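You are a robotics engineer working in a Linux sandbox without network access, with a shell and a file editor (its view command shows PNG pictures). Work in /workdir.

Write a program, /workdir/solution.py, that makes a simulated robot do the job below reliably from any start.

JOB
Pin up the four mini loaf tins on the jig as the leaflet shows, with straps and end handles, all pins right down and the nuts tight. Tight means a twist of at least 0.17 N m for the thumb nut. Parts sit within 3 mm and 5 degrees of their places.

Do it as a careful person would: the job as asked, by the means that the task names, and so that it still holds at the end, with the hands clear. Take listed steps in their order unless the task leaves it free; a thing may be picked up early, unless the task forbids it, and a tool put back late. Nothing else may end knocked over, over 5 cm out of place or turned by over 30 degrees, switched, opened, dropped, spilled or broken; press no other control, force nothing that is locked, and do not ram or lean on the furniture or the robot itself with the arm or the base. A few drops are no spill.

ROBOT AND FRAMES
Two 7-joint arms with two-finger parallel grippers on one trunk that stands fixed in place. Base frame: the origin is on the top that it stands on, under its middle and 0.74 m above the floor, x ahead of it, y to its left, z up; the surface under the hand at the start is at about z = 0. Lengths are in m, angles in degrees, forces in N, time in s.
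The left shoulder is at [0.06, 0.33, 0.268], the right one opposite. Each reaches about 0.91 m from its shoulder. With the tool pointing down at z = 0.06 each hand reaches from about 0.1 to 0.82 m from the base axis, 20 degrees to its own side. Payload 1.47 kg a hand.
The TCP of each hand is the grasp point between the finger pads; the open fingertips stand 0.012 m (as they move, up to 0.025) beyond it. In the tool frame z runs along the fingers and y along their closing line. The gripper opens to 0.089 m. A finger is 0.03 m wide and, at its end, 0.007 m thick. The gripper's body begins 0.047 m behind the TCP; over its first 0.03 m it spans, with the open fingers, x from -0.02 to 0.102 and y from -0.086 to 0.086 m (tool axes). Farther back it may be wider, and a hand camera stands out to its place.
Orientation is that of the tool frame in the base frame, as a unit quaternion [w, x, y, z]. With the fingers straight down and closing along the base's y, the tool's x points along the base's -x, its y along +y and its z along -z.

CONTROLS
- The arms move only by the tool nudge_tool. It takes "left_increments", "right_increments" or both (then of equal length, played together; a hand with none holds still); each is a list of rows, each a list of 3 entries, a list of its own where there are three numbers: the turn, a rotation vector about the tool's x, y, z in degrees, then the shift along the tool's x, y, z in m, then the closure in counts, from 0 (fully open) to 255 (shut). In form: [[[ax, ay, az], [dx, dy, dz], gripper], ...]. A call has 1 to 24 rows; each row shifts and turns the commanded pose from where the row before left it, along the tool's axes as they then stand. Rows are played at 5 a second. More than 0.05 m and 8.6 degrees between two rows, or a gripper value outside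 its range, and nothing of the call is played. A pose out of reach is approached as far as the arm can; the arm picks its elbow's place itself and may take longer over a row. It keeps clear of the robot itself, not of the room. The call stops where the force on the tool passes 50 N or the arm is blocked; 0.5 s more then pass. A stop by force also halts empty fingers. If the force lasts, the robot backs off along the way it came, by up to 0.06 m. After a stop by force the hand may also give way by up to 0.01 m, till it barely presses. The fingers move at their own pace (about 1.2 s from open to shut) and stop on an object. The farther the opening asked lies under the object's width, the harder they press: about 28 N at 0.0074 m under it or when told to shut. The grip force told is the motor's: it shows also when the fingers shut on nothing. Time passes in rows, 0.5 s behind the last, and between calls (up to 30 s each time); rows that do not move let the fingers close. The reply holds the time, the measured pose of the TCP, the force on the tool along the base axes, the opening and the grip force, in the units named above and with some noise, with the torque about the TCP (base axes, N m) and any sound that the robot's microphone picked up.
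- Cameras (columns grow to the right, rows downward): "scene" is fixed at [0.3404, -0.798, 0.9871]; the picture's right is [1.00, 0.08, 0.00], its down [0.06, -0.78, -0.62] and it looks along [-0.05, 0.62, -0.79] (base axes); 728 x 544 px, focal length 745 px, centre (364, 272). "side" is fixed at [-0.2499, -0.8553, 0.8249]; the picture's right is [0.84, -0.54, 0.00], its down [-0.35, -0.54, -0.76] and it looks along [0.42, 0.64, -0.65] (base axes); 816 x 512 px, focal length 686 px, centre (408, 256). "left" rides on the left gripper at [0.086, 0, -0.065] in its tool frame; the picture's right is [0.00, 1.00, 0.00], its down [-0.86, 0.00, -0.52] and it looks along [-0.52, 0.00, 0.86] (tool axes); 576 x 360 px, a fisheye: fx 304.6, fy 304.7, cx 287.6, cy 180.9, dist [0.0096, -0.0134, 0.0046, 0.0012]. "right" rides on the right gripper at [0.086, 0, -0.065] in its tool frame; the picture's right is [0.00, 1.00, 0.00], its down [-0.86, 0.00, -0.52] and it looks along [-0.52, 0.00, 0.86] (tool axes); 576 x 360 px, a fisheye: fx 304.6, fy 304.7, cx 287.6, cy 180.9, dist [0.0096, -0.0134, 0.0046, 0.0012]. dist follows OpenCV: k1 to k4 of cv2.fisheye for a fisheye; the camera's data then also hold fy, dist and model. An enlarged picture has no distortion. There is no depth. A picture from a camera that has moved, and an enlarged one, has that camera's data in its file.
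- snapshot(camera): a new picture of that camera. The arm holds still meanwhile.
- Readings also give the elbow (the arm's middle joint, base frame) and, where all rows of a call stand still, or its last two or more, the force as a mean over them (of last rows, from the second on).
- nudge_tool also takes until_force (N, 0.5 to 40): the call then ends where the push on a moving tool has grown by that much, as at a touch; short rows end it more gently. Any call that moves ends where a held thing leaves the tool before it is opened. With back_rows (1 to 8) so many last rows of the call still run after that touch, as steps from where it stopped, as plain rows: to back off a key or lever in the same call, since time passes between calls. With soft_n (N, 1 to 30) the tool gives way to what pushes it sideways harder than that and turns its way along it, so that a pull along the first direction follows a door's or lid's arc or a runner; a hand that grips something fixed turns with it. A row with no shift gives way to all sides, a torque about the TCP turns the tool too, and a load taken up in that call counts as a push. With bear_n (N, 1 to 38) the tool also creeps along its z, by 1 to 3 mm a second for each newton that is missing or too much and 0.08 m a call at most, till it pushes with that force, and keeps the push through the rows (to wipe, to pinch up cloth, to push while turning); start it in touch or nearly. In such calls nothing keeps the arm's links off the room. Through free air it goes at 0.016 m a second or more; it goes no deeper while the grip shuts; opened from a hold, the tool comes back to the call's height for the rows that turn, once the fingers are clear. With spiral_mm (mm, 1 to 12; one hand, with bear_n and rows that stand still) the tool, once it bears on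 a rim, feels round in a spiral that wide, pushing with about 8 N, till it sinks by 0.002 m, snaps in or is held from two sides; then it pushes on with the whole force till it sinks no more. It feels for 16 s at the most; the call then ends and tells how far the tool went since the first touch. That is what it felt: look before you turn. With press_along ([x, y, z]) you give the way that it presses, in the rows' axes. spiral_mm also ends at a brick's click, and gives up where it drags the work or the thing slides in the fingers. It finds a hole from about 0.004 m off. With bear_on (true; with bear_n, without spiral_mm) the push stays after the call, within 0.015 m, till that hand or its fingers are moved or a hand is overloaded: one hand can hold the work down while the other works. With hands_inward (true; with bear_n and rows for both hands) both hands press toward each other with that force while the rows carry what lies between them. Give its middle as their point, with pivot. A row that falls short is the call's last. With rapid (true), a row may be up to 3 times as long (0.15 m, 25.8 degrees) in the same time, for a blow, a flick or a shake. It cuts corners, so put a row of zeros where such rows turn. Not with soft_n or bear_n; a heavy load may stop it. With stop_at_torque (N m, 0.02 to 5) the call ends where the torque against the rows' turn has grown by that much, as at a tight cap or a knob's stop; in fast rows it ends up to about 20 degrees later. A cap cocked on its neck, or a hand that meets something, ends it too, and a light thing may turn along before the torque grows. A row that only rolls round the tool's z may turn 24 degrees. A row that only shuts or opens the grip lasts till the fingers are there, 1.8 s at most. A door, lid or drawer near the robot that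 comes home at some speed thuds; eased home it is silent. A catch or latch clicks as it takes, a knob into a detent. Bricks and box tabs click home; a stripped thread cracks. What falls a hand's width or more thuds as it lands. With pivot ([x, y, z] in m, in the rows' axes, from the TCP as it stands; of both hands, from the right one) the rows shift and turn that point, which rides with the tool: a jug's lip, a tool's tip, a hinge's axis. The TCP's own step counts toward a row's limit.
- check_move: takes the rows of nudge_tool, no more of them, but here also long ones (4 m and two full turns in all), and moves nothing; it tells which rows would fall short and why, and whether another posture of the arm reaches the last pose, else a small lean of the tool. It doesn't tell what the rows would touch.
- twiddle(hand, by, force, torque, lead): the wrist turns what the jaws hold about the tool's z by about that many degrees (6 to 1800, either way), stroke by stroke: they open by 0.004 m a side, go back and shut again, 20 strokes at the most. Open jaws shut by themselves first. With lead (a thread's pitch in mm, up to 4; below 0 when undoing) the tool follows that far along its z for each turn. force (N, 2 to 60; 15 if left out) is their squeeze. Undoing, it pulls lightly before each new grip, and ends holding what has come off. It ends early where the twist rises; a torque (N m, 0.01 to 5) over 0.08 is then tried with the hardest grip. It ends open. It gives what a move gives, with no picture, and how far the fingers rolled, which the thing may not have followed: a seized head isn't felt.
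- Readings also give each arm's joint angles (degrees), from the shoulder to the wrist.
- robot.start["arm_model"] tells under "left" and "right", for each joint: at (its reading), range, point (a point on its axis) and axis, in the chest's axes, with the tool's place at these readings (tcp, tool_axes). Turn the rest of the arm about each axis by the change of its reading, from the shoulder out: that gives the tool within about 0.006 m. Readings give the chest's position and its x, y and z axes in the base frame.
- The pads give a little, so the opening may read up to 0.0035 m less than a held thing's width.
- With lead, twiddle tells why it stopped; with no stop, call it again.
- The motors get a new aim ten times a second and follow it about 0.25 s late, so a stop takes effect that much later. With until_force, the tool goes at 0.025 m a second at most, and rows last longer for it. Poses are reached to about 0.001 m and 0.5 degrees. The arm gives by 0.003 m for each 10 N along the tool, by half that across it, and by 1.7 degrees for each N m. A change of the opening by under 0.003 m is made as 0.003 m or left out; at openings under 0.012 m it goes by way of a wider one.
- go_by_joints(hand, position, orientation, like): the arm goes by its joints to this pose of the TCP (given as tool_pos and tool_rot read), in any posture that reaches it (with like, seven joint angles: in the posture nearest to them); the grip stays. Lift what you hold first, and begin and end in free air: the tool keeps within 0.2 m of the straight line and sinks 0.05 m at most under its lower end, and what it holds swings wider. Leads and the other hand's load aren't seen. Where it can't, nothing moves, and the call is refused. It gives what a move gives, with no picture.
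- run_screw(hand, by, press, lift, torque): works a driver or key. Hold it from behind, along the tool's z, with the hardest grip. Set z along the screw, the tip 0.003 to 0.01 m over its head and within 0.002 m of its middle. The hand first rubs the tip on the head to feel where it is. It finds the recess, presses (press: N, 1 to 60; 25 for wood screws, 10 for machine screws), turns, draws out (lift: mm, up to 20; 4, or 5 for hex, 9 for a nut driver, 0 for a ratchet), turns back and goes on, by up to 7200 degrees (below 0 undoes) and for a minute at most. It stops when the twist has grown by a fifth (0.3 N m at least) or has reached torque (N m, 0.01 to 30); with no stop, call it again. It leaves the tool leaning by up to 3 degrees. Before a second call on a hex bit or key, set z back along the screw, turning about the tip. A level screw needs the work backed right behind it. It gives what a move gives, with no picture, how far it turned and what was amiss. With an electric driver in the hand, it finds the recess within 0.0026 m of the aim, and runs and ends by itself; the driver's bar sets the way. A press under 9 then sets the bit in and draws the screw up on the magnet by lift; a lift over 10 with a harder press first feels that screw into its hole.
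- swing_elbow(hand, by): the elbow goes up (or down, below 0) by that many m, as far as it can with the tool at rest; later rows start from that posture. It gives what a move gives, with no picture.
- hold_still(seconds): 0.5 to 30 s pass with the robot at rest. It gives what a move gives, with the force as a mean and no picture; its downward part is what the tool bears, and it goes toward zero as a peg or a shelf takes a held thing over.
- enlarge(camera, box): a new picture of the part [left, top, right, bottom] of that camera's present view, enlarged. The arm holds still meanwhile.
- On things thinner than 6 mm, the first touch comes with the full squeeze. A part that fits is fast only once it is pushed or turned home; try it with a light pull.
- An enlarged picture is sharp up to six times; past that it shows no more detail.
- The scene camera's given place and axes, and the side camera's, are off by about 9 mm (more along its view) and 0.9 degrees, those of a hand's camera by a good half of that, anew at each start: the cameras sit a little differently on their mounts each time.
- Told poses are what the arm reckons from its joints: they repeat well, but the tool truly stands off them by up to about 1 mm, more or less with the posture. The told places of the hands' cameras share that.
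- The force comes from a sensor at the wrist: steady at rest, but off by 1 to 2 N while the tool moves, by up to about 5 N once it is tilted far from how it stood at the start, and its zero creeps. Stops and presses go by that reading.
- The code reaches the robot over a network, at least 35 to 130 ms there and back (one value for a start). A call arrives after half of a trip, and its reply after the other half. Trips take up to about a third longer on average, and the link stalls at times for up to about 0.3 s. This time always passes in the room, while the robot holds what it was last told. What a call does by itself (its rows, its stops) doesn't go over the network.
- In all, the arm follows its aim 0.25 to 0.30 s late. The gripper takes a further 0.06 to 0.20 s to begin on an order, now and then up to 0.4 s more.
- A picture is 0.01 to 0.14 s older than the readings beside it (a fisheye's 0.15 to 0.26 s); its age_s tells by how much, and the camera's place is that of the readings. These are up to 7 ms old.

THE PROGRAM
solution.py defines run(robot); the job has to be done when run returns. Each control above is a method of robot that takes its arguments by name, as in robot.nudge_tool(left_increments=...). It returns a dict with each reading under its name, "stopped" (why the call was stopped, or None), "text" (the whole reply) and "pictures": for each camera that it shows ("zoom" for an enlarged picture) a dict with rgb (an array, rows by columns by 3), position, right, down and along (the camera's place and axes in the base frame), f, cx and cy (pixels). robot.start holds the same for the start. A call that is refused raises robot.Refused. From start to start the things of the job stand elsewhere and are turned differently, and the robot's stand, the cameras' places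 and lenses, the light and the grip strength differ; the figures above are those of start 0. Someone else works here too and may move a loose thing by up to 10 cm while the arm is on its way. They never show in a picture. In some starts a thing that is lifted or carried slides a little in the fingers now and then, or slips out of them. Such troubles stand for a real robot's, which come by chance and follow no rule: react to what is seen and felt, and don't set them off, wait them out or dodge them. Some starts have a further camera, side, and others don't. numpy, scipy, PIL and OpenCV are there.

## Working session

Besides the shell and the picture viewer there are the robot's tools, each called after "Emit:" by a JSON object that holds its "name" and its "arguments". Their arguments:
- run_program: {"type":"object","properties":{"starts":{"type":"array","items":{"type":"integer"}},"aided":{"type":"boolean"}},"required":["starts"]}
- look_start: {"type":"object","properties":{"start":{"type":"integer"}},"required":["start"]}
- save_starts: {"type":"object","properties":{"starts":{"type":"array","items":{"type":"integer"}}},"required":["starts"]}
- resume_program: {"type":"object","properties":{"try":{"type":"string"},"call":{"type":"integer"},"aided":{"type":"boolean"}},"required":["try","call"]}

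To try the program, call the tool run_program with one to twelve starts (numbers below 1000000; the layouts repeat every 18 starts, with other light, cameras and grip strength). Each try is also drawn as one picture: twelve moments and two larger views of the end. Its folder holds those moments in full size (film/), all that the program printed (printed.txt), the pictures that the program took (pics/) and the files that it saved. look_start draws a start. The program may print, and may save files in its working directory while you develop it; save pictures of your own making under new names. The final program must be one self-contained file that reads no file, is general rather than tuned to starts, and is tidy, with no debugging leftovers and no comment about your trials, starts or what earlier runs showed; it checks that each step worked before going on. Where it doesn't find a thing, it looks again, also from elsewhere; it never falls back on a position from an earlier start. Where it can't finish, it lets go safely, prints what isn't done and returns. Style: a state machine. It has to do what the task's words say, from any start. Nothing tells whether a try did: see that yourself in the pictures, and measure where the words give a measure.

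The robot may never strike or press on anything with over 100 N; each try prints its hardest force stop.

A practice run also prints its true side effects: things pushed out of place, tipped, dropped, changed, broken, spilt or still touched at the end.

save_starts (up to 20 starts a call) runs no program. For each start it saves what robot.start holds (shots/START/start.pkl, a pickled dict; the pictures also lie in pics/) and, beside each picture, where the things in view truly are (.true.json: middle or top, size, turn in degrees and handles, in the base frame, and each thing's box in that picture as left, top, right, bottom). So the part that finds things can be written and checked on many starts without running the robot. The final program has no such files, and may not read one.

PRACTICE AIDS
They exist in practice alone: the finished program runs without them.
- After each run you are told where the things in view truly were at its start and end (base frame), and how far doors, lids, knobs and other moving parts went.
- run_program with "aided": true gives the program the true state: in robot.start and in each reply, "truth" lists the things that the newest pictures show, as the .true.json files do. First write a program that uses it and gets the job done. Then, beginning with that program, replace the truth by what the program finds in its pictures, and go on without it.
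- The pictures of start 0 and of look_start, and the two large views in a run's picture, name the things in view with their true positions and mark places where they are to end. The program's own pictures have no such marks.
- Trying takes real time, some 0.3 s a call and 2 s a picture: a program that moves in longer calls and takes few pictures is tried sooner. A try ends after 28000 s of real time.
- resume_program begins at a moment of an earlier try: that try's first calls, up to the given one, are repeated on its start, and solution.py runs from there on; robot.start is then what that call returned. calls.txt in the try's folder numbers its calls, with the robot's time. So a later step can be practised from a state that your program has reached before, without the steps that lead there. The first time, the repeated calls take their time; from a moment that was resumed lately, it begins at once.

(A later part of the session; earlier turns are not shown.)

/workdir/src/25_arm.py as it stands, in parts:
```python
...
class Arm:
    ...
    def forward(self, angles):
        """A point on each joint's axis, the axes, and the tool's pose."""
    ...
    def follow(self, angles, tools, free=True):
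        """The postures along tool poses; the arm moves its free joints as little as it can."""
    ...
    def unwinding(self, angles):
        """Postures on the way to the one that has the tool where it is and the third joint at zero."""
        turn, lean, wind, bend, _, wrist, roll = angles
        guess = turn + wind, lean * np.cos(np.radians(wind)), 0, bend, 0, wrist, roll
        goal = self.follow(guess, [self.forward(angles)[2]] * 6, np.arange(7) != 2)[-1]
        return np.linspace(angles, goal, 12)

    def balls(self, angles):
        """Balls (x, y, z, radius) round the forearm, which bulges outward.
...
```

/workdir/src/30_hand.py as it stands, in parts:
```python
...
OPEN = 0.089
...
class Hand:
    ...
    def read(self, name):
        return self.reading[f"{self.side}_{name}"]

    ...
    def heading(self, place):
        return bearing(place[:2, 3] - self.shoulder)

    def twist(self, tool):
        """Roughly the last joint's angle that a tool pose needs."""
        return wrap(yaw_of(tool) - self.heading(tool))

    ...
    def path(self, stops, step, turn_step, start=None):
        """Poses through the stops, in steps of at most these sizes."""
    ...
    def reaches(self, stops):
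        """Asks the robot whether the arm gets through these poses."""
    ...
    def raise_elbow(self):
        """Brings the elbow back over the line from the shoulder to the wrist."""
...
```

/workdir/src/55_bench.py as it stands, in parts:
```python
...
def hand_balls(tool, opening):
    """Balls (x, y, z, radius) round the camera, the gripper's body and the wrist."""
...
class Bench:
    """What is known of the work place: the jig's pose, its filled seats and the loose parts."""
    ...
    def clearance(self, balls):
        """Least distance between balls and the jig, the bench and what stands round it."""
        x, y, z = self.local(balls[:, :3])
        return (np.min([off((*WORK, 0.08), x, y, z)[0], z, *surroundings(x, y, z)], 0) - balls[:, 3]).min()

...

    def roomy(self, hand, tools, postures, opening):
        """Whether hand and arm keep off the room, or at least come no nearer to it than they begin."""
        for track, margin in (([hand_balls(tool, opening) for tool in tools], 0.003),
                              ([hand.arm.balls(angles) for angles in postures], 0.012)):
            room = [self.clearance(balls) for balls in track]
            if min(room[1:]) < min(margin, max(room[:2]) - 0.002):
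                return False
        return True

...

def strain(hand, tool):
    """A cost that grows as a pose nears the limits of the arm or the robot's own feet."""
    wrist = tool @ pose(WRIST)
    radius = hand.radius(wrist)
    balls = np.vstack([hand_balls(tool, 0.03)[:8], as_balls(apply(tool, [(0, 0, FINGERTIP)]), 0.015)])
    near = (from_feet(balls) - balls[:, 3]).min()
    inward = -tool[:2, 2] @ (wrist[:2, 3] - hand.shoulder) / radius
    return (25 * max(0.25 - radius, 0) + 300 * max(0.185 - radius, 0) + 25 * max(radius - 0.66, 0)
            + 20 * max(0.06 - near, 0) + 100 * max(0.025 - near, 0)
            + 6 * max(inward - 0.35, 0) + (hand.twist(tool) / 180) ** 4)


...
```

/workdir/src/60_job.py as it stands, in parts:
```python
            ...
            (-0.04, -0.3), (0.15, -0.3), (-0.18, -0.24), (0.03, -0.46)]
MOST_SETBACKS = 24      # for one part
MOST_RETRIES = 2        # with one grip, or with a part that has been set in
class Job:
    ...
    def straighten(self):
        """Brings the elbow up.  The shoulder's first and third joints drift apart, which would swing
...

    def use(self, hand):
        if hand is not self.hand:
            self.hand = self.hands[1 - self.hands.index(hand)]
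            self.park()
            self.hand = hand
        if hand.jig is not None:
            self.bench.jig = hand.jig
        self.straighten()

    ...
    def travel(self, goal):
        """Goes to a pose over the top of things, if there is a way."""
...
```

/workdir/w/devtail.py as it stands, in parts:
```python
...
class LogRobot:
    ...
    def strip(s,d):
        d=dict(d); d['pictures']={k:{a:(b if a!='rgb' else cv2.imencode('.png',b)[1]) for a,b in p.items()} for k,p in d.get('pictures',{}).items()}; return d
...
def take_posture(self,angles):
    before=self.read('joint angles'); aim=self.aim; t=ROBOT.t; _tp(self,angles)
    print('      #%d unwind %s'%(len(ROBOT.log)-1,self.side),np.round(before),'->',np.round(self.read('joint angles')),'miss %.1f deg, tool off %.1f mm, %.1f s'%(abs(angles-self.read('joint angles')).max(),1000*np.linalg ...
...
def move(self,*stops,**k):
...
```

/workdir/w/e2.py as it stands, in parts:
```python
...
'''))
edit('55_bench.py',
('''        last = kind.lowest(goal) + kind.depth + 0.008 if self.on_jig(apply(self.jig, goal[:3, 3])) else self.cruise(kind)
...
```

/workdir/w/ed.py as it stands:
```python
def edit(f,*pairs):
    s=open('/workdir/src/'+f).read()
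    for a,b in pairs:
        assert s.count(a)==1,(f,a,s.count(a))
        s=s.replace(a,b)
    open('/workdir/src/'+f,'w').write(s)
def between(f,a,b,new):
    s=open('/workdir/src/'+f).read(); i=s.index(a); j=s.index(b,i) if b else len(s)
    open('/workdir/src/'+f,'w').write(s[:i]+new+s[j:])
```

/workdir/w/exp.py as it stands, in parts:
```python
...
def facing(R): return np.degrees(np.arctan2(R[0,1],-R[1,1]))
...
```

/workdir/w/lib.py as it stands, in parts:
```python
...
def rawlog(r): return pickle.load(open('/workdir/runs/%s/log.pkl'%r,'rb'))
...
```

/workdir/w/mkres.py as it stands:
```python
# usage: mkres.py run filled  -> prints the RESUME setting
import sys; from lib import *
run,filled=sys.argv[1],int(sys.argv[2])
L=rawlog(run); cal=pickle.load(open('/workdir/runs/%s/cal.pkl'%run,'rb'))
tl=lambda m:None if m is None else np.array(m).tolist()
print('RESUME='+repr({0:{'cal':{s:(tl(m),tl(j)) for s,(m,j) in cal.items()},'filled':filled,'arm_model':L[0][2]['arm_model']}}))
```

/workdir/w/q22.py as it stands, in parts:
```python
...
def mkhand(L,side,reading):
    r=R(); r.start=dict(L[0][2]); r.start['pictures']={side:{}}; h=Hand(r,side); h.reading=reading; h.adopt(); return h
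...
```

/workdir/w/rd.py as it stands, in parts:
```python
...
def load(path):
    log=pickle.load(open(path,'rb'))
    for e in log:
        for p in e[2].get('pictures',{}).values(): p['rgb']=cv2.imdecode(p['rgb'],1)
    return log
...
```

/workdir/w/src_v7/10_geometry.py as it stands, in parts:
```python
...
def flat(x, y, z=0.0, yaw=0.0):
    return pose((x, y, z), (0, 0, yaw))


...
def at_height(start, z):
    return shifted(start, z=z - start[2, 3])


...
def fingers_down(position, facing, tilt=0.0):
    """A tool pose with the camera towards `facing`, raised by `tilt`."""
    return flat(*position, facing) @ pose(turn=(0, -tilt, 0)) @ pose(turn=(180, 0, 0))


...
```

```bash
cd /workdir; cat src/57_plans.py; diff w/src_v7/60_job.py src/60_job.py
```

```text
# ---------------------------------------------------------------------------
# Choosing how to move a part
# ---------------------------------------------------------------------------

# Open places on the bench, from the jig, where a part may be laid by.
LAY_BYS = [(0, 0.29), (0.11, 0.29), (-0.1, 0.29), (0, 0.39), (0.11, 0.39)]
MOST_COST = 9


@dataclass(eq=False)
class Errand:
    """One way to move a part."""
    cost: float
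    hand: Hand
    part: np.ndarray
    grip: np.ndarray        # the tool's pose in the part's frame
    goals: list             # where it may go, the handiest first

    @property
    def pick(self):
        return self.part @ self.grip


class Planner:
    """Rates the ways to bring the loose parts of one kind to one seat."""

    def __init__(self, bench, hands, kind, seat):
        self.bench, self.hands, self.kind, self.seat = bench, hands, kind, seat
        self.misses = []    # hands and tool poses that have been tried in vain

    def turner(self):
        """The hand that tightens a nut on the seat: the one whose arm is more stretched,
        since a tightly folded arm swings its elbow far aside as the wrist rolls."""
        return max(self.hands, key=lambda hand: hand.radius(hand.jig @ self.seat))

    def awkwardness(self, hand, tools, opening, part):
        """The cost of working at a part with the tool in these poses."""
        body = np.vstack([hand_balls(tool, opening) for tool in tools])
        fingers = np.vstack([finger_balls(tool, opening) for tool in tools])
        room = min(self.bench.clearance(body),
                   self.bench.elbow_room(np.vstack([body, fingers]), part, self.kind.footing(part)))
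        if room < 0.001:
            return np.inf
        eye, middle = apply(tools[0], CAMERA_MOUNT[:3, 3] - (0, 0, self.kind.hover)), self.kind.centre(part)
        sight = as_balls(middle + np.linspace(0.1, 0.6, 8)[:, None] * (eye - middle))
        hidden = self.bench.elbow_room(sight, part, self.kind.footing(part)) < 0.003
        return (strain(hand, tools[0]) + 100 * max(0.012 - room, 0) + 2 * hidden
                + 4 * self.repeats(hand, tools[0]))

    def repeats(self, hand, tool):
        """How often a hand has tried much the same pose in vain."""
        return sum(other is hand and gap(miss, tool) < 0.012 and np.trace(miss[:3, :3].T @ tool[:3, :3]) > 2.96
                   for other, miss in self.misses)

    def picks(self, hand, part, source):
        """(cost, pose of the part, grip) for each way to take a part that is now at `source`."""
        for effort, frame, grip in self.kind.grips(part):
            cost = effort + self.awkwardness(hand, [frame @ grip], self.kind.opening, source)
            if cost < MOST_COST:
                yield cost, frame, grip

    def room_for(self, put, source):
        """Whether the hand fits where it sets a part down; one that leans far comes near the loose parts."""
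        body = hand_balls(put, self.kind.opening)
        return (self.bench.clearance(body) > 0.004
                and (lean_of(put) < 46 or self.bench.elbow_room(body, source, 0) > 0.01))

    def errands(self, hand, part, goals, source):
        """The ways to bring a part to one of the goals, which are (cost, pose) pairs."""
        kind = self.kind
        goals = [(cost, goal @ flat(0, 0, 0, spin)) for cost, goal in goals
                 for spin in range(0, 360, kind.period if goal[2, 2] > 0.95 else 180)]
        for cost, frame, grip in self.picks(hand, part, source):
            ends, twist = [], hand.twist(frame @ grip)
            for extra, goal in goals:
                put = goal @ grip
                swung = kind is STRAP and abs(wrap(yaw_of(goal) - yaw_of(part))) > 90
                if put[2, 2] < 0 and lean_of(put) < kind.most_lean and not swung and self.room_for(put, source):
                    ends.append((extra + strain(hand, put) + abs(hand.twist(put) - twist) / 400
                                 + lean_of(put) / 60 + max(lean_of(put) - 30, 0) / 10, goal))
            if ends:
                ends.sort(key=lambda end: end[0])
                yield Errand(cost + ends[0][0], hand, frame, grip, [goal for _, goal in ends[:3]])

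    def onward(self, part, source):
        """The ways to the seat from a pose."""
        return [errand for hand in self.hands
                for errand in self.errands(hand, part, [(0, hand.jig @ self.seat)], source)]

    def to_seat(self):
        """Errands straight to the seat: what lies in the way on the jig goes first, then the nearest."""
        errands = []
        for part in self.bench.loose[self.kind]:
            for errand in self.onward(part, part):
                errand.cost += 4 * gap(part, self.bench.jig @ self.seat) - 3 * self.bench.on_jig(part[:3, 3])
                errand.cost += self.kind is NUT and errand.hand is not self.turner()
                errands.append(errand)
        return errands

    def to_lay_by(self):
        """Errands that lay a part by in the open, so that it can be taken afresh."""
        kind, bench, errands = self.kind, self.bench, []
        for part in bench.loose[kind]:
            rated = []
            for (x, y), yaw in product(LAY_BYS, range(0, 360, 30)):
                place, release = (bench.jig @ flat(x, y, 0, yaw) @ attitude for attitude in kind.laid_by(part))
                if bench.elbow_room(as_balls(apply(place, kind.hull)), part, 0) > 0.025:
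                    rated += [(errand, release) for errand in best_of(self.onward(place, part))[:1]]
            rated.sort(key=lambda entry: entry[0].cost)
            goals = list(islice(((errand.cost - rated[0][0].cost, release) for errand, release in rated[:30]
                                 if self.way_in(errand, kind.opening)), 8))
            errands += [errand for hand in self.hands for errand in self.errands(hand, part, goals, part)]
        return errands

    def slides(self, part):
        """The best level shifts that bring a part to where it can be taken, as (cost, shift)."""
        kind, bench = self.kind, self.bench
        hull, level, rated = apply(part, kind.hull), kind.footing(part), []
        least = min(bench.elbow_room(as_balls(hull), part, level), 0.003) - 0.002
        for angle in range(0, 360, 15):
            options = []
            for length in (0.005, 0.012, 0.025, 0.05, 0.08, 0.11):
                way = apply(flat(0, 0, 0, yaw_of(bench.jig) + angle), (length, 0, 0))
                track = np.vstack([hull + share * way for share in np.linspace(0, 1, 12)])
                goal = shifted(part, *way)
                if (bench.elbow_room(as_balls(track), part, level) < least
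                        or not bench.in_range(goal[:3, 3]) or not bench.bears(hull + way, bench.level_of(level))):
                    break
                costs = [cost for hand in self.hands for cost, _, _ in self.picks(hand, goal, part)]
                options += [(min(costs) + 8 * length, way)] if costs else []
            rated += sorted(options, key=lambda entry: entry[0])[:1]
        return sorted(rated, key=lambda entry: entry[0])[:5]

    def drags(self):
        """Errands that slide a part under the shut fingertips: by its middle or,
        if it is flat, by its leading end."""
        kind = self.kind
        for part in self.bench.loose[kind]:
            middle = np.array([*kind.centre(part)[:2], kind.highest(part)])
            for extra, way in self.slides(part):
                ahead = way / np.linalg.norm(way)
                spots = [(0, middle - 0.4 * kind.half[1] * ahead)]
                if isinstance(kind, Flat):
                    along = ahead @ part[:3, 0]
                    spots.append((2.5 - 2 * abs(along), middle + 0.7 * np.sign(along) * kind.half[0] * part[:3, 0]))
                attitudes = product(range(0, 360, 30), (0, 20, -20, 40))
                for (effort, top), hand, (facing, tilt) in product(spots, self.hands, attitudes):
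                    tool = fingers_down(top, facing, tilt) @ pose((0.014 * np.sign(tilt), 0, -FINGERTIP))
                    track = [shifted(tool, *share * way[:2], 0.003) for share in (0, 0.3, 0.6, 1)]
                    cost = (extra + effort + self.awkwardness(hand, track, 0, part)) / 2 + abs(tilt) / 60
                    yield Errand(cost, hand, part, inverse(part) @ tool, [shifted(part, *way)])

    def way_in(self, errand, opening):
        """Stops to where the fingers point at an errand's part, if the arm gets on to it."""
        hand = errand.hand
        stops = self.bench.route(hand, hand.aim, errand.pick @ pose((0, 0, -self.kind.hover)), opening)
        return stops if self.bench.passable(hand, stops + [errand.pick], opening) else None


def best_of(errands):
    return sorted((errand for errand in errands if errand.cost < MOST_COST), key=lambda errand: errand.cost)
47,48c47,63
<     def park(self, hand):
<         """Takes a hand up and out of the other's way."""
---
>     def straighten(self):
>         """Brings the elbow up.  The shoulder's first and third joints drift apart, which would swing
>         the arm aside; they are unwound where the hand is, or else with the upper arm upright."""
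>         hand = self.hand
>         upright = flat(*hand.shoulder, 0, hand.heading(hand.aim)) @ fingers_down((0.45, 0, 0.36), hand.twist(hand.aim))
>         for most, place in ((15, at_height(hand.aim, max(hand.aim[2, 3], 0.18))), (60, upright)):
>             if self.bench.jig is not None and abs(hand.read("joint angles")[2]) > most and self.travel(place):
>                 postures = hand.arm.unwinding(hand.read("joint angles"))
>                 tools = np.array([hand.arm.forward(angles)[2] for angles in postures])
>                 if (tools[:, 2, 3].min() > 0.15 and abs(tools - tools[0])[:, :3, 3].max() < 0.1
>                         and self.bench.roomy(hand, tools, postures, OPEN)):
>                     hand.take_posture(postures[-1])
>         hand.raise_elbow()
> 
>     def park(self):
>         """Takes the hand up and out of the other's way."""
>         hand = self.hand
53,54c68,72
<         hand.raise_elbow()
<         hand.move(at_height(hand.aim, max(hand.aim[2, 3], 0.16)), goal)
---
>         self.straighten()
>         stops = [at_height(hand.aim, max(hand.aim[2, 3], 0.16)), goal]
>         if self.bench.jig is not None and not self.bench.unobstructed(hand, stops, hand.read("width")):
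>             raise Setback(f"the {hand.side} arm had no room to draw back")
>         hand.move(*stops)
59c77
<             self.park(self.hand)
---
>             self.park()
63c81
<         hand.raise_elbow()
---
>         self.straighten()
83c101,102
<                 if self.bench.clearance(hand_balls(tool, OPEN)) > 0.02 and self.travel(tool):
---
>                 body = hand_balls(tool, OPEN)
>                 if self.bench.clearance(body) > 0.02 and from_feet(body).min() > 0.045 and self.travel(tool):
192c211
<         self.hand.raise_elbow()
---
>         self.straighten()
242a262
>         kind, hand, errand = self.kind, self.hand, self.errand
244c264,268
<             if self.look_again():
---
>             as_expected = self.look_again()
>             hover = errand.pick @ pose((0, 0, -kind.hover))
>             if not self.bench.passable(hand, [hover, errand.pick], kind.opening):
>                 return self.approach
>             if as_expected:
246,247c270,271
<             self.hand.move(self.errand.pick @ pose((0, 0, -self.kind.hover)), settle=2)
<         self.hand.move(self.errand.pick @ pose((0, 0, -0.6 * self.kind.hover)))
---
>             hand.move(hover, settle=2)
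>         hand.move(errand.pick @ pose((0, 0, -0.6 * kind.hover)))
271a296
>             self.look_again()
273d297
<                 self.look_again()
385c409,410
<         hand.move(shifted(hand.aim, z=kind.hover), step=0.02, settle=2)
---
>         if hand.aim[2, 3] < 0.15:
>             hand.move(shifted(hand.aim, z=kind.hover), step=0.02, settle=2)
417c442
<         hand.feel(shifted(tool, z=-0.006), 6 + 6 * self.retries, 0.002)
---
>         hand.feel(shifted(tool, z=-0.006), 6 + 6 * min(self.retries, MOST_RETRIES), 0.002)
448c473
<         if self.set_in and self.retries > MOST_RETRIES:
---
>         if self.set_in and isinstance(kind, Flat) and self.retries > MOST_RETRIES:
464,465c489
<         hand = self.hand
<         for action in (self.let_go, self.back_off, partial(self.park, hand), partial(hand.open_to, OPEN)):
---
>         for action in (self.let_go, self.back_off, self.park, partial(self.hand.open_to, OPEN)):
```

```bash
cd /workdir/w; cat > q24.py <<'E'
from q22 import *
cases=[]
for r in sorted(glob.glob('../runs/02[45689]_*')):
    r=os.path.basename(r); L=rawlog(r); cal=pickle.load(open('/workdir/runs/%s/cal.pkl'%r,'rb')); b=Bench(); b.jig=cal['left'][1]
    if b.jig[1,3]>0: continue
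    got=[(i,d) for i,(n,k,d,_) in enumerate(L) if n=='nudge_tool' and 'left_increments' in k and 0.12<d['left_tool_pos'][2]<0.4 and abs(d['left_joint angles'][2])<60]
    for i,d in got[::4]:
        h=mkhand(L,'left',d); a=h.arm.follow(h.read('joint angles'),[at_height(h.aim,max(h.aim[2,3],0.18))]*2)[-1]
        if abs(a[2])>15: a=h.arm.unwinding(a)[-1]
        h.aim=at_height(h.aim,max(h.aim[2,3],0.18)); h.reading=dict(d); h.reading['left_joint angles']=a
        cases.append((r,i,h,b))
print(len(cases))
P0=(0.32,-0.03,0.6,0)
for way in [[P0],[(0.42,-0.15,0.48,-20)],[(0.42,-0.15,0.48,-20),P0],[(0.45,-0.1,0.36,-10),P0],[(0.45,-0.1,0.36,-10),(0.38,-0.08,0.56,-10)],[(0.45,-0.1,0.36,-10),(0.36,-0.06,0.58,-10)],[(0.47,-0.1,0.3,-10),(0.38,-0.08,0.56,-10)],[(0.45,-0.1,0.36,-10),(0.4,-0.1,0.53,-10)]]:
    m=[];e=[];j=[];hm=[]
    for r,i,h,b in cases:
        stops=[fingers_down((*(h.shoulder + (dx,dy)), z), f) for dx,dy,z,f in way]
        tools=[h.aim]+h.path(stops,0.06,15); P=h.arm.follow(h.read('joint angles'),tools)
        ar=[b.clearance(h.arm.balls(a)) for a in P]; m.append(min(ar[1:])-min(0,ar[0]-0.012)); e.append(ar[-1]); j.append(P[-1])
        hm.append(min(b.clearance(hand_balls(t,0.089)) for t in tools[1:]))
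    print(way,'\n   min path',np.round(1000*np.percentile(m,[0,5,25,50])),'end',np.round(1000*np.percentile(e,[0,5,50])),'hand',np.round(1000*np.percentile(hm,[0,5,50])),np.round(np.median(j,0)),'J3',np.round(np.percentile(np.array(j)[:,2],[0,5,95,100])))
E
time python3 q24.py
```

```text
55
[(0.32, -0.03, 0.6, 0)] 
   min path [-44. -34. -13.  -7.] end [18. 18. 22.] hand [ 45. 107. 108.] [ 32.  -3. -24.  52.  -2. 131.   7.] J3 [-39. -37.  -2.  12.]
[(0.42, -0.15, 0.48, -20)] 
   min path [-5.  3. 33. 46.] end [49. 49. 50.] hand [ 67.  99. 100.] [ 35.   2. -16.  73.   0. 106.  -1.] J3 [-36. -29.   1.   9.]
[(0.42, -0.15, 0.48, -20), (0.32, -0.03, 0.6, 0)] 
   min path [-5.  3. 19. 22.] end [18. 20. 22.] hand [ 67.  99. 100.] [ 29.  -3. -22.  52.  -2. 131.   7.] J3 [-40. -34.  -6.  14.]
[(0.45, -0.1, 0.36, -10), (0.32, -0.03, 0.6, 0)] 
   min path [-8. -3.  3.  8.] end [17. 20. 22.] hand [60. 65. 66.] [ 29.  -3. -21.  52.  -2. 131.   7.] J3 [-40. -34.  -5.  14.]
[(0.45, -0.1, 0.36, -10), (0.38, -0.08, 0.56, -10)] 
   min path [-6.  3. 18. 22.] end [38. 38. 40.] hand [60. 65. 66.] [ 30.   2. -20.  56.   1. 122.   1.] J3 [-41. -34.  -2.  11.]
[(0.45, -0.1, 0.36, -10), (0.36, -0.06, 0.58, -10)] 
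   min path [-6.  3. 13. 17.] end [34. 35. 36.] hand [60. 65. 66.] [ 29.   2. -21.  52.   1. 127.  -1.] J3 [-42. -35.  -3.  12.]
[(0.47, -0.1, 0.3, -10), (0.38, -0.08, 0.56, -10)] 
   min path [ 1. 11. 18. 21.] end [37. 38. 40.] hand [42. 45. 46.] [ 31.   2. -20.  56.   1. 122.   1.] J3 [-43. -33.  -3.  12.]
[(0.45, -0.1, 0.36, -10), (0.4, -0.1, 0.53, -10)] 
   min path [-6.  3. 21. 24.] end [40. 40. 42.] hand [60. 65. 66.] [ 32.   2. -18.  63.   1. 115.   4.] J3 [-39. -32.  -1.  10.]
real	0m11.119s
user	0m9.297s
sys	0m1.399s
```

```bash
cd /workdir/w; ls ../runs | tail -30; for r in ../runs/02[4569]_start*; do python3 - "$r" <<'E'
import sys,pickle
r=sys.argv[1]
try:
    cal=pickle.load(open(r+'/cal.pkl','rb')); y=cal['left'][1][1,3]
except Exception as e: y=9
if y<0:
    t=open(r+'/out.txt').read()
    print(r,'room',t.count('no way (room)'),'arm',t.count('no way (arm)'),'left grasps',t.count('grasp left'),'right',t.count('grasp right'),t.strip().split('\n')[-1])
E
done; grep -n "no way" ../runs/028_start180/out.txt | head -40
```

```text
025_start153
025_start154
025_start156
025_start157
025_start158
025_start159
025_start160
025_start161
026_start108
026_start145
026_start149
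026_start150
026_start153
026_start161
027_start150
028_start180
028_start181
028_start182
028_start183
028_start184
028_start185
028_start186
028_start187
028_start191
028_start194
028_start197
028_start198
029_start198
030_start4
031_start4
../runs/024_start108 room 56 arm 13 left grasps 12 right 13 END t 1565.5
../runs/024_start126 room 29 arm 15 left grasps 9 right 11 END t 1417.0
../runs/026_start108 room 77 arm 34 left grasps 0 right 6 END t 397.4
../runs/029_start198 room 10 arm 16 left grasps 0 right 0 END t 846.2
32:         no way (room) way_in l [0.41 0.34 0.05] f114 l-0
33:         no way (room) way_in l [0.41 0.34 0.05] f-66 l0
34:         no way (room) way_in l [0.4  0.34 0.05] f114 l15
35:         no way (room) way_in l [0.41 0.34 0.05] f114 l-15
36:         no way (room) way_in l [0.41 0.34 0.05] f-66 l15
37:         no way (room) way_in l [0.4  0.34 0.05] f-66 l-15
38:         no way (room) way_in l [0.4  0.36 0.05] f114 l-0
39:         no way (room) way_in l [0.41 0.32 0.05] f-66 l0
40:         no way (room) way_in l [0.41 0.32 0.05] f114 l-0
41:         no way (room) way_in l [0.4  0.36 0.05] f-66 l0
42:         no way (room) way_in l [0.41 0.34 0.05] f114 l30
43:         no way (room) way_in l [0.41 0.34 0.05] f-66 l-30
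44:         no way (room) way_in l [0.4  0.36 0.05] f114 l15
45:         no way (room) way_in l [0.42 0.32 0.05] f-66 l15
46:         no way (room) way_in l [0.41 0.32 0.05] f114 l15
47:         no way (room) way_in l [0.41 0.32 0.05] f-66 l-15
48:         no way (room) way_in l [0.42 0.32 0.05] f114 l-15
49:         no way (room) way_in l [0.4  0.36 0.05] f-66 l-15
50:         no way (room) way_in l [0.4  0.36 0.05] f114 l30
51:         no way (room) way_in l [0.42 0.32 0.05] f114 l30
52:         no way (room) way_in l [0.42 0.32 0.05] f-66 l-30
53:         no way (room) way_in l [0.4  0.36 0.05] f-66 l-30
69:         no way (arm) way_in r [0.05 0.14 0.05] f18 l0
70:         no way (arm) way_in r [0.05 0.14 0.05] f198 l-0
71:         no way (arm) way_in r [0.05 0.14 0.05] f18 l-15
72:         no way (arm) way_in r [0.06 0.14 0.05] f18 l15
73:         no way (arm) way_in r [0.05 0.14 0.05] f198 l15
74:         no way (arm) way_in r [0.07 0.15 0.05] f18 l0
75:         no way (arm) way_in r [0.06 0.14 0.05] f198 l-15
110:         no way (room) travel l [ 0.25 -0.33  0.16] f-74 l15
111:         no way (room) travel l [ 0.27 -0.33  0.16] f241 l15
112:         no way (room) travel l [ 0.24 -0.34  0.16] f-29 l15
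113:         no way (arm) travel l [ 0.28 -0.34  0.16] f196 l15
117:         no way (arm) <genexpr> l [ 0.27 -0.17  0.09] f270 l-0
118:         no way (room) <genexpr> l [ 0.27 -0.17  0.09] f270 l-0
122:         no way (arm) carry l [ 0.27 -0.17  0.12] f-90 l0
123:         no way (room) carry l [ 0.27 -0.17  0.12] f-90 l0
134:         no way (room) <genexpr> l [ 0.33 -0.17  0.09] f-45 l0
138:         no way (room) carry l [ 0.33 -0.17  0.12] f-45 l-0
174:         no way (arm) <genexpr> l [ 0.27 -0.01  0.09] f270 l15
```

```bash
cd /workdir/w; cat > e40.py <<'E'
from ed import *
between('55_bench.py','    def roomy(self','def strain(hand','''    def spare_room(self, hand, tools, postures, opening):
        """How much more room than they need hand and arm have; they need no more than they begin with."""
        spare = []
        for track, margin in (([hand_balls(tool, opening) for tool in tools], 0.003),
                              ([hand.arm.balls(angles) for angles in postures], 0.012)):
            room = [self.clearance(balls) for balls in track]
            spare.append(min(room[1:]) - min(margin, max(room[:2]) - 0.002))
        return min(spare)

    def room_along(self, hand, stops, opening):
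        tools = [hand.aim] + hand.path(stops, 0.06, 15)
        return self.spare_room(hand, tools, hand.arm.follow(hand.read("joint angles"), tools), opening)

    def passable(self, hand, stops, opening):
        """Whether hand and arm get through the stops without touching the room."""
        return self.room_along(hand, stops, opening) >= 0 and hand.reaches(stops)


''')
between('60_job.py','    def straighten(self','    def use(self','''    def straighten(self):
        """Brings the elbow up.  The shoulder's first and third joints drift apart, which would swing
        the arm aside; they are unwound where the hand is, or else with the upper arm upright."""
        hand = self.hand
        ahead = flat(*hand.shoulder, 0, np.clip(hand.heading(hand.aim), -30, 30))
        upright = ahead @ fingers_down((0.45, 0, 0.36), hand.twist(hand.aim))
        for most, place in ((15, at_height(hand.aim, max(hand.aim[2, 3], 0.18))), (60, upright)):
            if self.bench.jig is not None and abs(hand.read("joint angles")[2]) > most and self.travel(place):
                postures = hand.arm.unwinding(hand.read("joint angles"))
                tools = np.array([hand.arm.forward(angles)[2] for angles in postures])
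                if (tools[:, 2, 3].min() > 0.15 and abs(tools - tools[0])[:, :3, 3].max() < 0.1
                        and self.bench.spare_room(hand, tools, postures, OPEN) >= 0):
                    hand.take_posture(postures[-1])
        hand.raise_elbow()

    def park(self):
        """Takes the hand up and out of the other's way, by the shortest way that has room for the elbow."""
        hand = self.hand
        self.straighten()
        rise = at_height(hand.aim, max(hand.aim[2, 3], 0.16))
        stages = [fingers_down((*(hand.shoulder + (x, y)), z), facing) for x, y, z, facing in PARKING[hand.side]]
        ways = [[rise, *stages[-count:]] for count in range(1, len(stages) + 1)]
        if self.bench.jig is not None:
            room = [min(self.bench.room_along(hand, way, hand.read("width")), 0) for way in ways]
            ways = [ways[np.argmax(room)] if max(room) > -0.015 else [rise]]
        hand.move(*ways[0])

''')
edit('60_job.py',('MOST_SETBACKS = 24 ','''# Stops on the way to where a hand waits: from the shoulder, height, facing.
PARKING = {"left": [(0.47, -0.1, 0.3, -10), (0.42, -0.15, 0.48, -20), (0.32, -0.03, 0.6, 0)],
           "right": [(0.25, -0.24, 0.42, -45)]}
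MOST_SETBACKS = 24 '''))
E
python3 e40.py; cd ..; grep -n "roomy\|unobstructed" src/*.py w/devtail.py; cat >> w/devtail.py <<'E'
_ra=Bench.room_along
def room_along(self,hand,stops,opening):
    r=_ra(self,hand,stops,opening)
    if sys._getframe(1).f_code.co_name in('park','<listcomp>'): print('         park room',hand.side,len(stops),round(1000*r,1))
    return r
Bench.room_along=room_along
E
cd w; R=$(python3 mkres.py 028_start198 16); ./build.sh dev "BUDGET=9000; CALLS=2500; STEP_CALLS=600; STOP_AT=17; $R"
```

```text
2287 solution.py
```

Emit:
{"name": "resume_program", "arguments": {"try": "028_start198", "call": 516}}

```text
start 198: the program ran to its end; ended at 1024 s after 75 calls; force stops 0; side effects: none; picture: runs/032_start198/film.png
truly, at the start (base frame, m): mini loaf tin middle [0.055, 0.139, 0.021], turned -73.0 degrees; mini loaf tin middle [0.237, 0.362, 0.021], turned 168.0 degrees; mini loaf tin middle [0.317, 0.203, 0.021], turned -100.0 degrees; mini loaf tin middle [0.407, 0.342, 0.021], turned 24.0 degrees; flat strap middle [0.418, -0.05, 0.015], turned -90.0 degrees; flat strap middle [0.466, -0.05, 0.015], turned -90.0 degrees; tack pin middle [0.195, -0.305, 0.025], turned -90.0 degrees; tack pin middle [0.195, -0.35, 0.025], turned -90.0 degrees; tack pin middle [0.238, -0.305, 0.025], turned -90.0 degrees; tack pin middle [0.238, -0.35, 0.025], turned -90.0 degrees; tack pin middle [0.281, -0.305, 0.025], turned -90.0 degrees; tack pin middle [0.281, -0.35, 0.025], turned -90.0 degrees; tack pin middle [0.324, -0.305, 0.025], turned -90.0 degrees; tack pin middle [0.324, -0.35, 0.025], turned -90.0 degrees; end handle middle [0.418, -0.294, 0.009], turned -114.0 degrees; end handle middle [0.493, -0.36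, 0.009], turned -90.0 degrees
truly, at the end (base frame, m): mini loaf tin middle [0.3, -0.089, 0.039], turned -90.0 degrees; mini loaf tin middle [0.3, -0.011, 0.039], turned 90.0 degrees; mini loaf tin middle [0.3, -0.167, 0.039], turned -90.0 degrees; mini loaf tin middle [0.3, 0.067, 0.039], turned -90.0 degrees; flat strap middle [0.268, -0.05, 0.061], turned -90.0 degrees; flat strap middle [0.332, -0.05, 0.061], turned -90.0 degrees; tack pin middle [0.268, 0.067, 0.063], turned -45.0 degrees; tack pin middle [0.332, 0.067, 0.063], turned -54.0 degrees; tack pin middle [0.268, -0.167, 0.063], turned -89.0 degrees; tack pin middle [0.268, -0.011, 0.063], turned -90.0 degrees; tack pin middle [0.332, -0.167, 0.063], turned -90.0 degrees; tack pin middle [0.332, -0.089, 0.063], turned -90.0 degrees; tack pin middle [0.268, -0.089, 0.063], turned -90.0 degrees; tack pin middle [0.332, -0.011, 0.063], turned -90.0 degrees; end handle middle [0.301, 0.129, 0.071], turned 91.0 degrees; end handle middle [0.301, -0.229, 0.071], turned -90.0 degrees
 776.1 #16 recover !!!!!!!! the thumb nut was no longer where it had been seen
END t 1023.8
```

```bash
cd /workdir; cut -c1-220 runs/032_start198/out.txt
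```

```text
   0.0 #0 find_jig 
   0.0 #0 next_step ======== 16 thumb nut [-0.032 -0.176]
   0.0 #0 search 
      #5 unwind left [-94.  10. 129. 101.  -8.  85.   6.] -> [ 28.  -6.   2. 101.   0.  85.  -0.] miss 1.7 deg, tool off 0.5 mm, 3.4 s 
      #9 spot (-0.062 -0.356 z4 l0 y0) (0.024 -0.356 z4 l0 y0) (-0.106 -0.356 z4 l0 y0) (-0.019 -0.355 z4 l0 y0)
 770.1 #9 approach 
      #9 to_seat 167 errands [('r', 2.2), ('r', 2.2), ('r', 2.3)]
      #12 unwind left [ 59.  35.  19.  83. -14.  49.   8.] -> [72. 34.  1. 83. -1. 48.  1.] miss 1.3 deg, tool off 0.3 mm, 1.2 s 
      #16 look 0.43 d [-0.1  1.  -0. ]  
 776.1 #16 recover !!!!!!!! the thumb nut was no longer where it had been seen
 778.3 #18 search 
      #26 spot (-0.019 -0.355 z4 l0 y0) (0.023 -0.355 z4 l0 y0) (-0.062 -0.355 z4 l0 y0) (-0.105 -0.355 z4 l0 y0)
 781.8 #26 approach 
      #26 to_seat 167 errands [('r', 2.2), ('r', 2.3), ('r', 2.3)]
         park room left 2 -21.3
         park room left 3 9.0
         park room left 4 9.0
      #31 look 0.79 d [0.4 0.2 0. ] (0.024 -0.355 z4 l0 y-180) 
 799.1 #33 grasp right part (0.024 -0.355 z4 l0 y-180) facing 0 lean -0 cost 2.21 -> seat 45 0 
 804.1 #36 carry w 0.0249 f 27.8
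      route [(0.117, -0.3, 0.04), (0.117, -0.24, 0.025), (0.117, -0.176, 0.025), (0.117, -0.176, 0.088), (-0.032, -0.176, 0.088), (-0.032, -0.176, 0.088)]
      #39 in_grip 0.85 d [ 0.8  0.2 -0.8] [-0.2  0.2 -0. ] 
      #39 sight_socket [0.5 0.1]
      #42 nudge_tool {'until_force': 4} [0.2689, -0.2251, 0.1228] F [-0.1, -0.3, -0.2] w 0.0249 row 4 (right): touch 
 817.5 #44 tighten 
      #48 unwind right [ 12. -50.  14. 164.  12.  66. -29.] -> [ 27. -48.   0. 164.  -0.  65. -18.] miss 0.3 deg, tool off 0.4 mm, 1.1 s 
         park room right 2 166.0
      #52 unwind left [ 33.  -3. -25.  51.  -2. 132.   7.] -> [  8.  -2.  -2.  51.  -0. 131.   6.] miss 2.8 deg, tool off 0.3 mm, 1.4 s 
      #56 twiddle {'hand': 'left', 'by': 1800, 'lead': 1.0, 'torque': 0.25, 'force': 15} [0.2683, -0.2264, 0.113] F [0.1, -0.4, 0.2] w 0.0376 None ['fingers rolled:1090.0', 'strokes:7']
      #58 twiddle {'hand': 'left', 'by': 1800, 'lead': 1.0, 'torque': 0.25, 'force': 15} [0.2678, -0.2257, 0.1115] F [-0.1, -0.7, 0.1] w 0.0372 None ['fingers rolled:890.0', 'strokes:6']
      #60 twiddle {'hand': 'left', 'by': 1800, 'lead': 1.0, 'torque': 0.25, 'force': 15} [0.268, -0.226, 0.1113] F [0.1, -0.1, 0.0] w 0.0361 the twist at the wrist rose to the torque asked for ['fingers rolled:228.0', 's
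1005.6 #60 check [0.268, -0.226, 0.1113]
      #64 nudge_tool {'until_force': 6} [0.2683, -0.2266, 0.1171] F [0.0, 0.0, 0.9] w 0.0044 row 9 (left): touch 
      #65 touch_top 0.7
1013.0 #65 retreat 
      #70 unwind left [ 52.  28.  22.  90. -12.  65.   7.] -> [68. 26.  2. 90. -1. 64.  0.] miss 2.2 deg, tool off 0.2 mm, 1.2 s 
         park room left 2 -18.1
         park room left 3 9.4
         park room left 4 9.4
END t 1023.8
```

```bash
cd /workdir/w; python3 - <<'E'
from lib import *
L=rawlog('032_start198')
ims=[]
for i in (9,16,31):
    n,k,d,_=L[i]
    for c,p in d['pictures'].items():
        im=cv2.imdecode(p['rgb'],1)[...,::-1]; print(i,n,k,c,im.shape,d['left_tool_pos'],d['left_width'])
        ims.append(cv2.resize(im,(int(im.shape[1]*400/im.shape[0]),400)))
cv2.imwrite('/workdir/w/v1.png',np.hstack(ims))
E
```

```text
Traceback (most recent call last):
  File "<stdin>", line 7, in <module>
KeyError: 'left_tool_pos'
```

View /workdir/w/v1.png

```text
The path /workdir/w/v1.png does not exist. Please provide a valid path.
```

```bash
cd /workdir/w; python3 - <<'E'
from lib import *
L=rawlog('032_start198')
ims=[]
for i in (9,16,31):
    n,k,d,_=L[i]
    for c,p in d['pictures'].items():
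        im=cv2.imdecode(p['rgb'],1)[...,::-1]; print(i,n,k,c,im.shape)
        ims.append(cv2.resize(im,(int(im.shape[1]*400/im.shape[0]),400)))
cv2.imwrite('/workdir/w/v1.png',np.hstack(ims))
E
```

```text
9 snapshot {'camera': 'left'} left (360, 576, 3)
16 enlarge {'camera': 'left', 'box': [232, 138, 350, 256]} zoom (576, 576, 3)
31 enlarge {'camera': 'right', 'box': [216, 129, 339, 251]} zoom (576, 576, 3)
```

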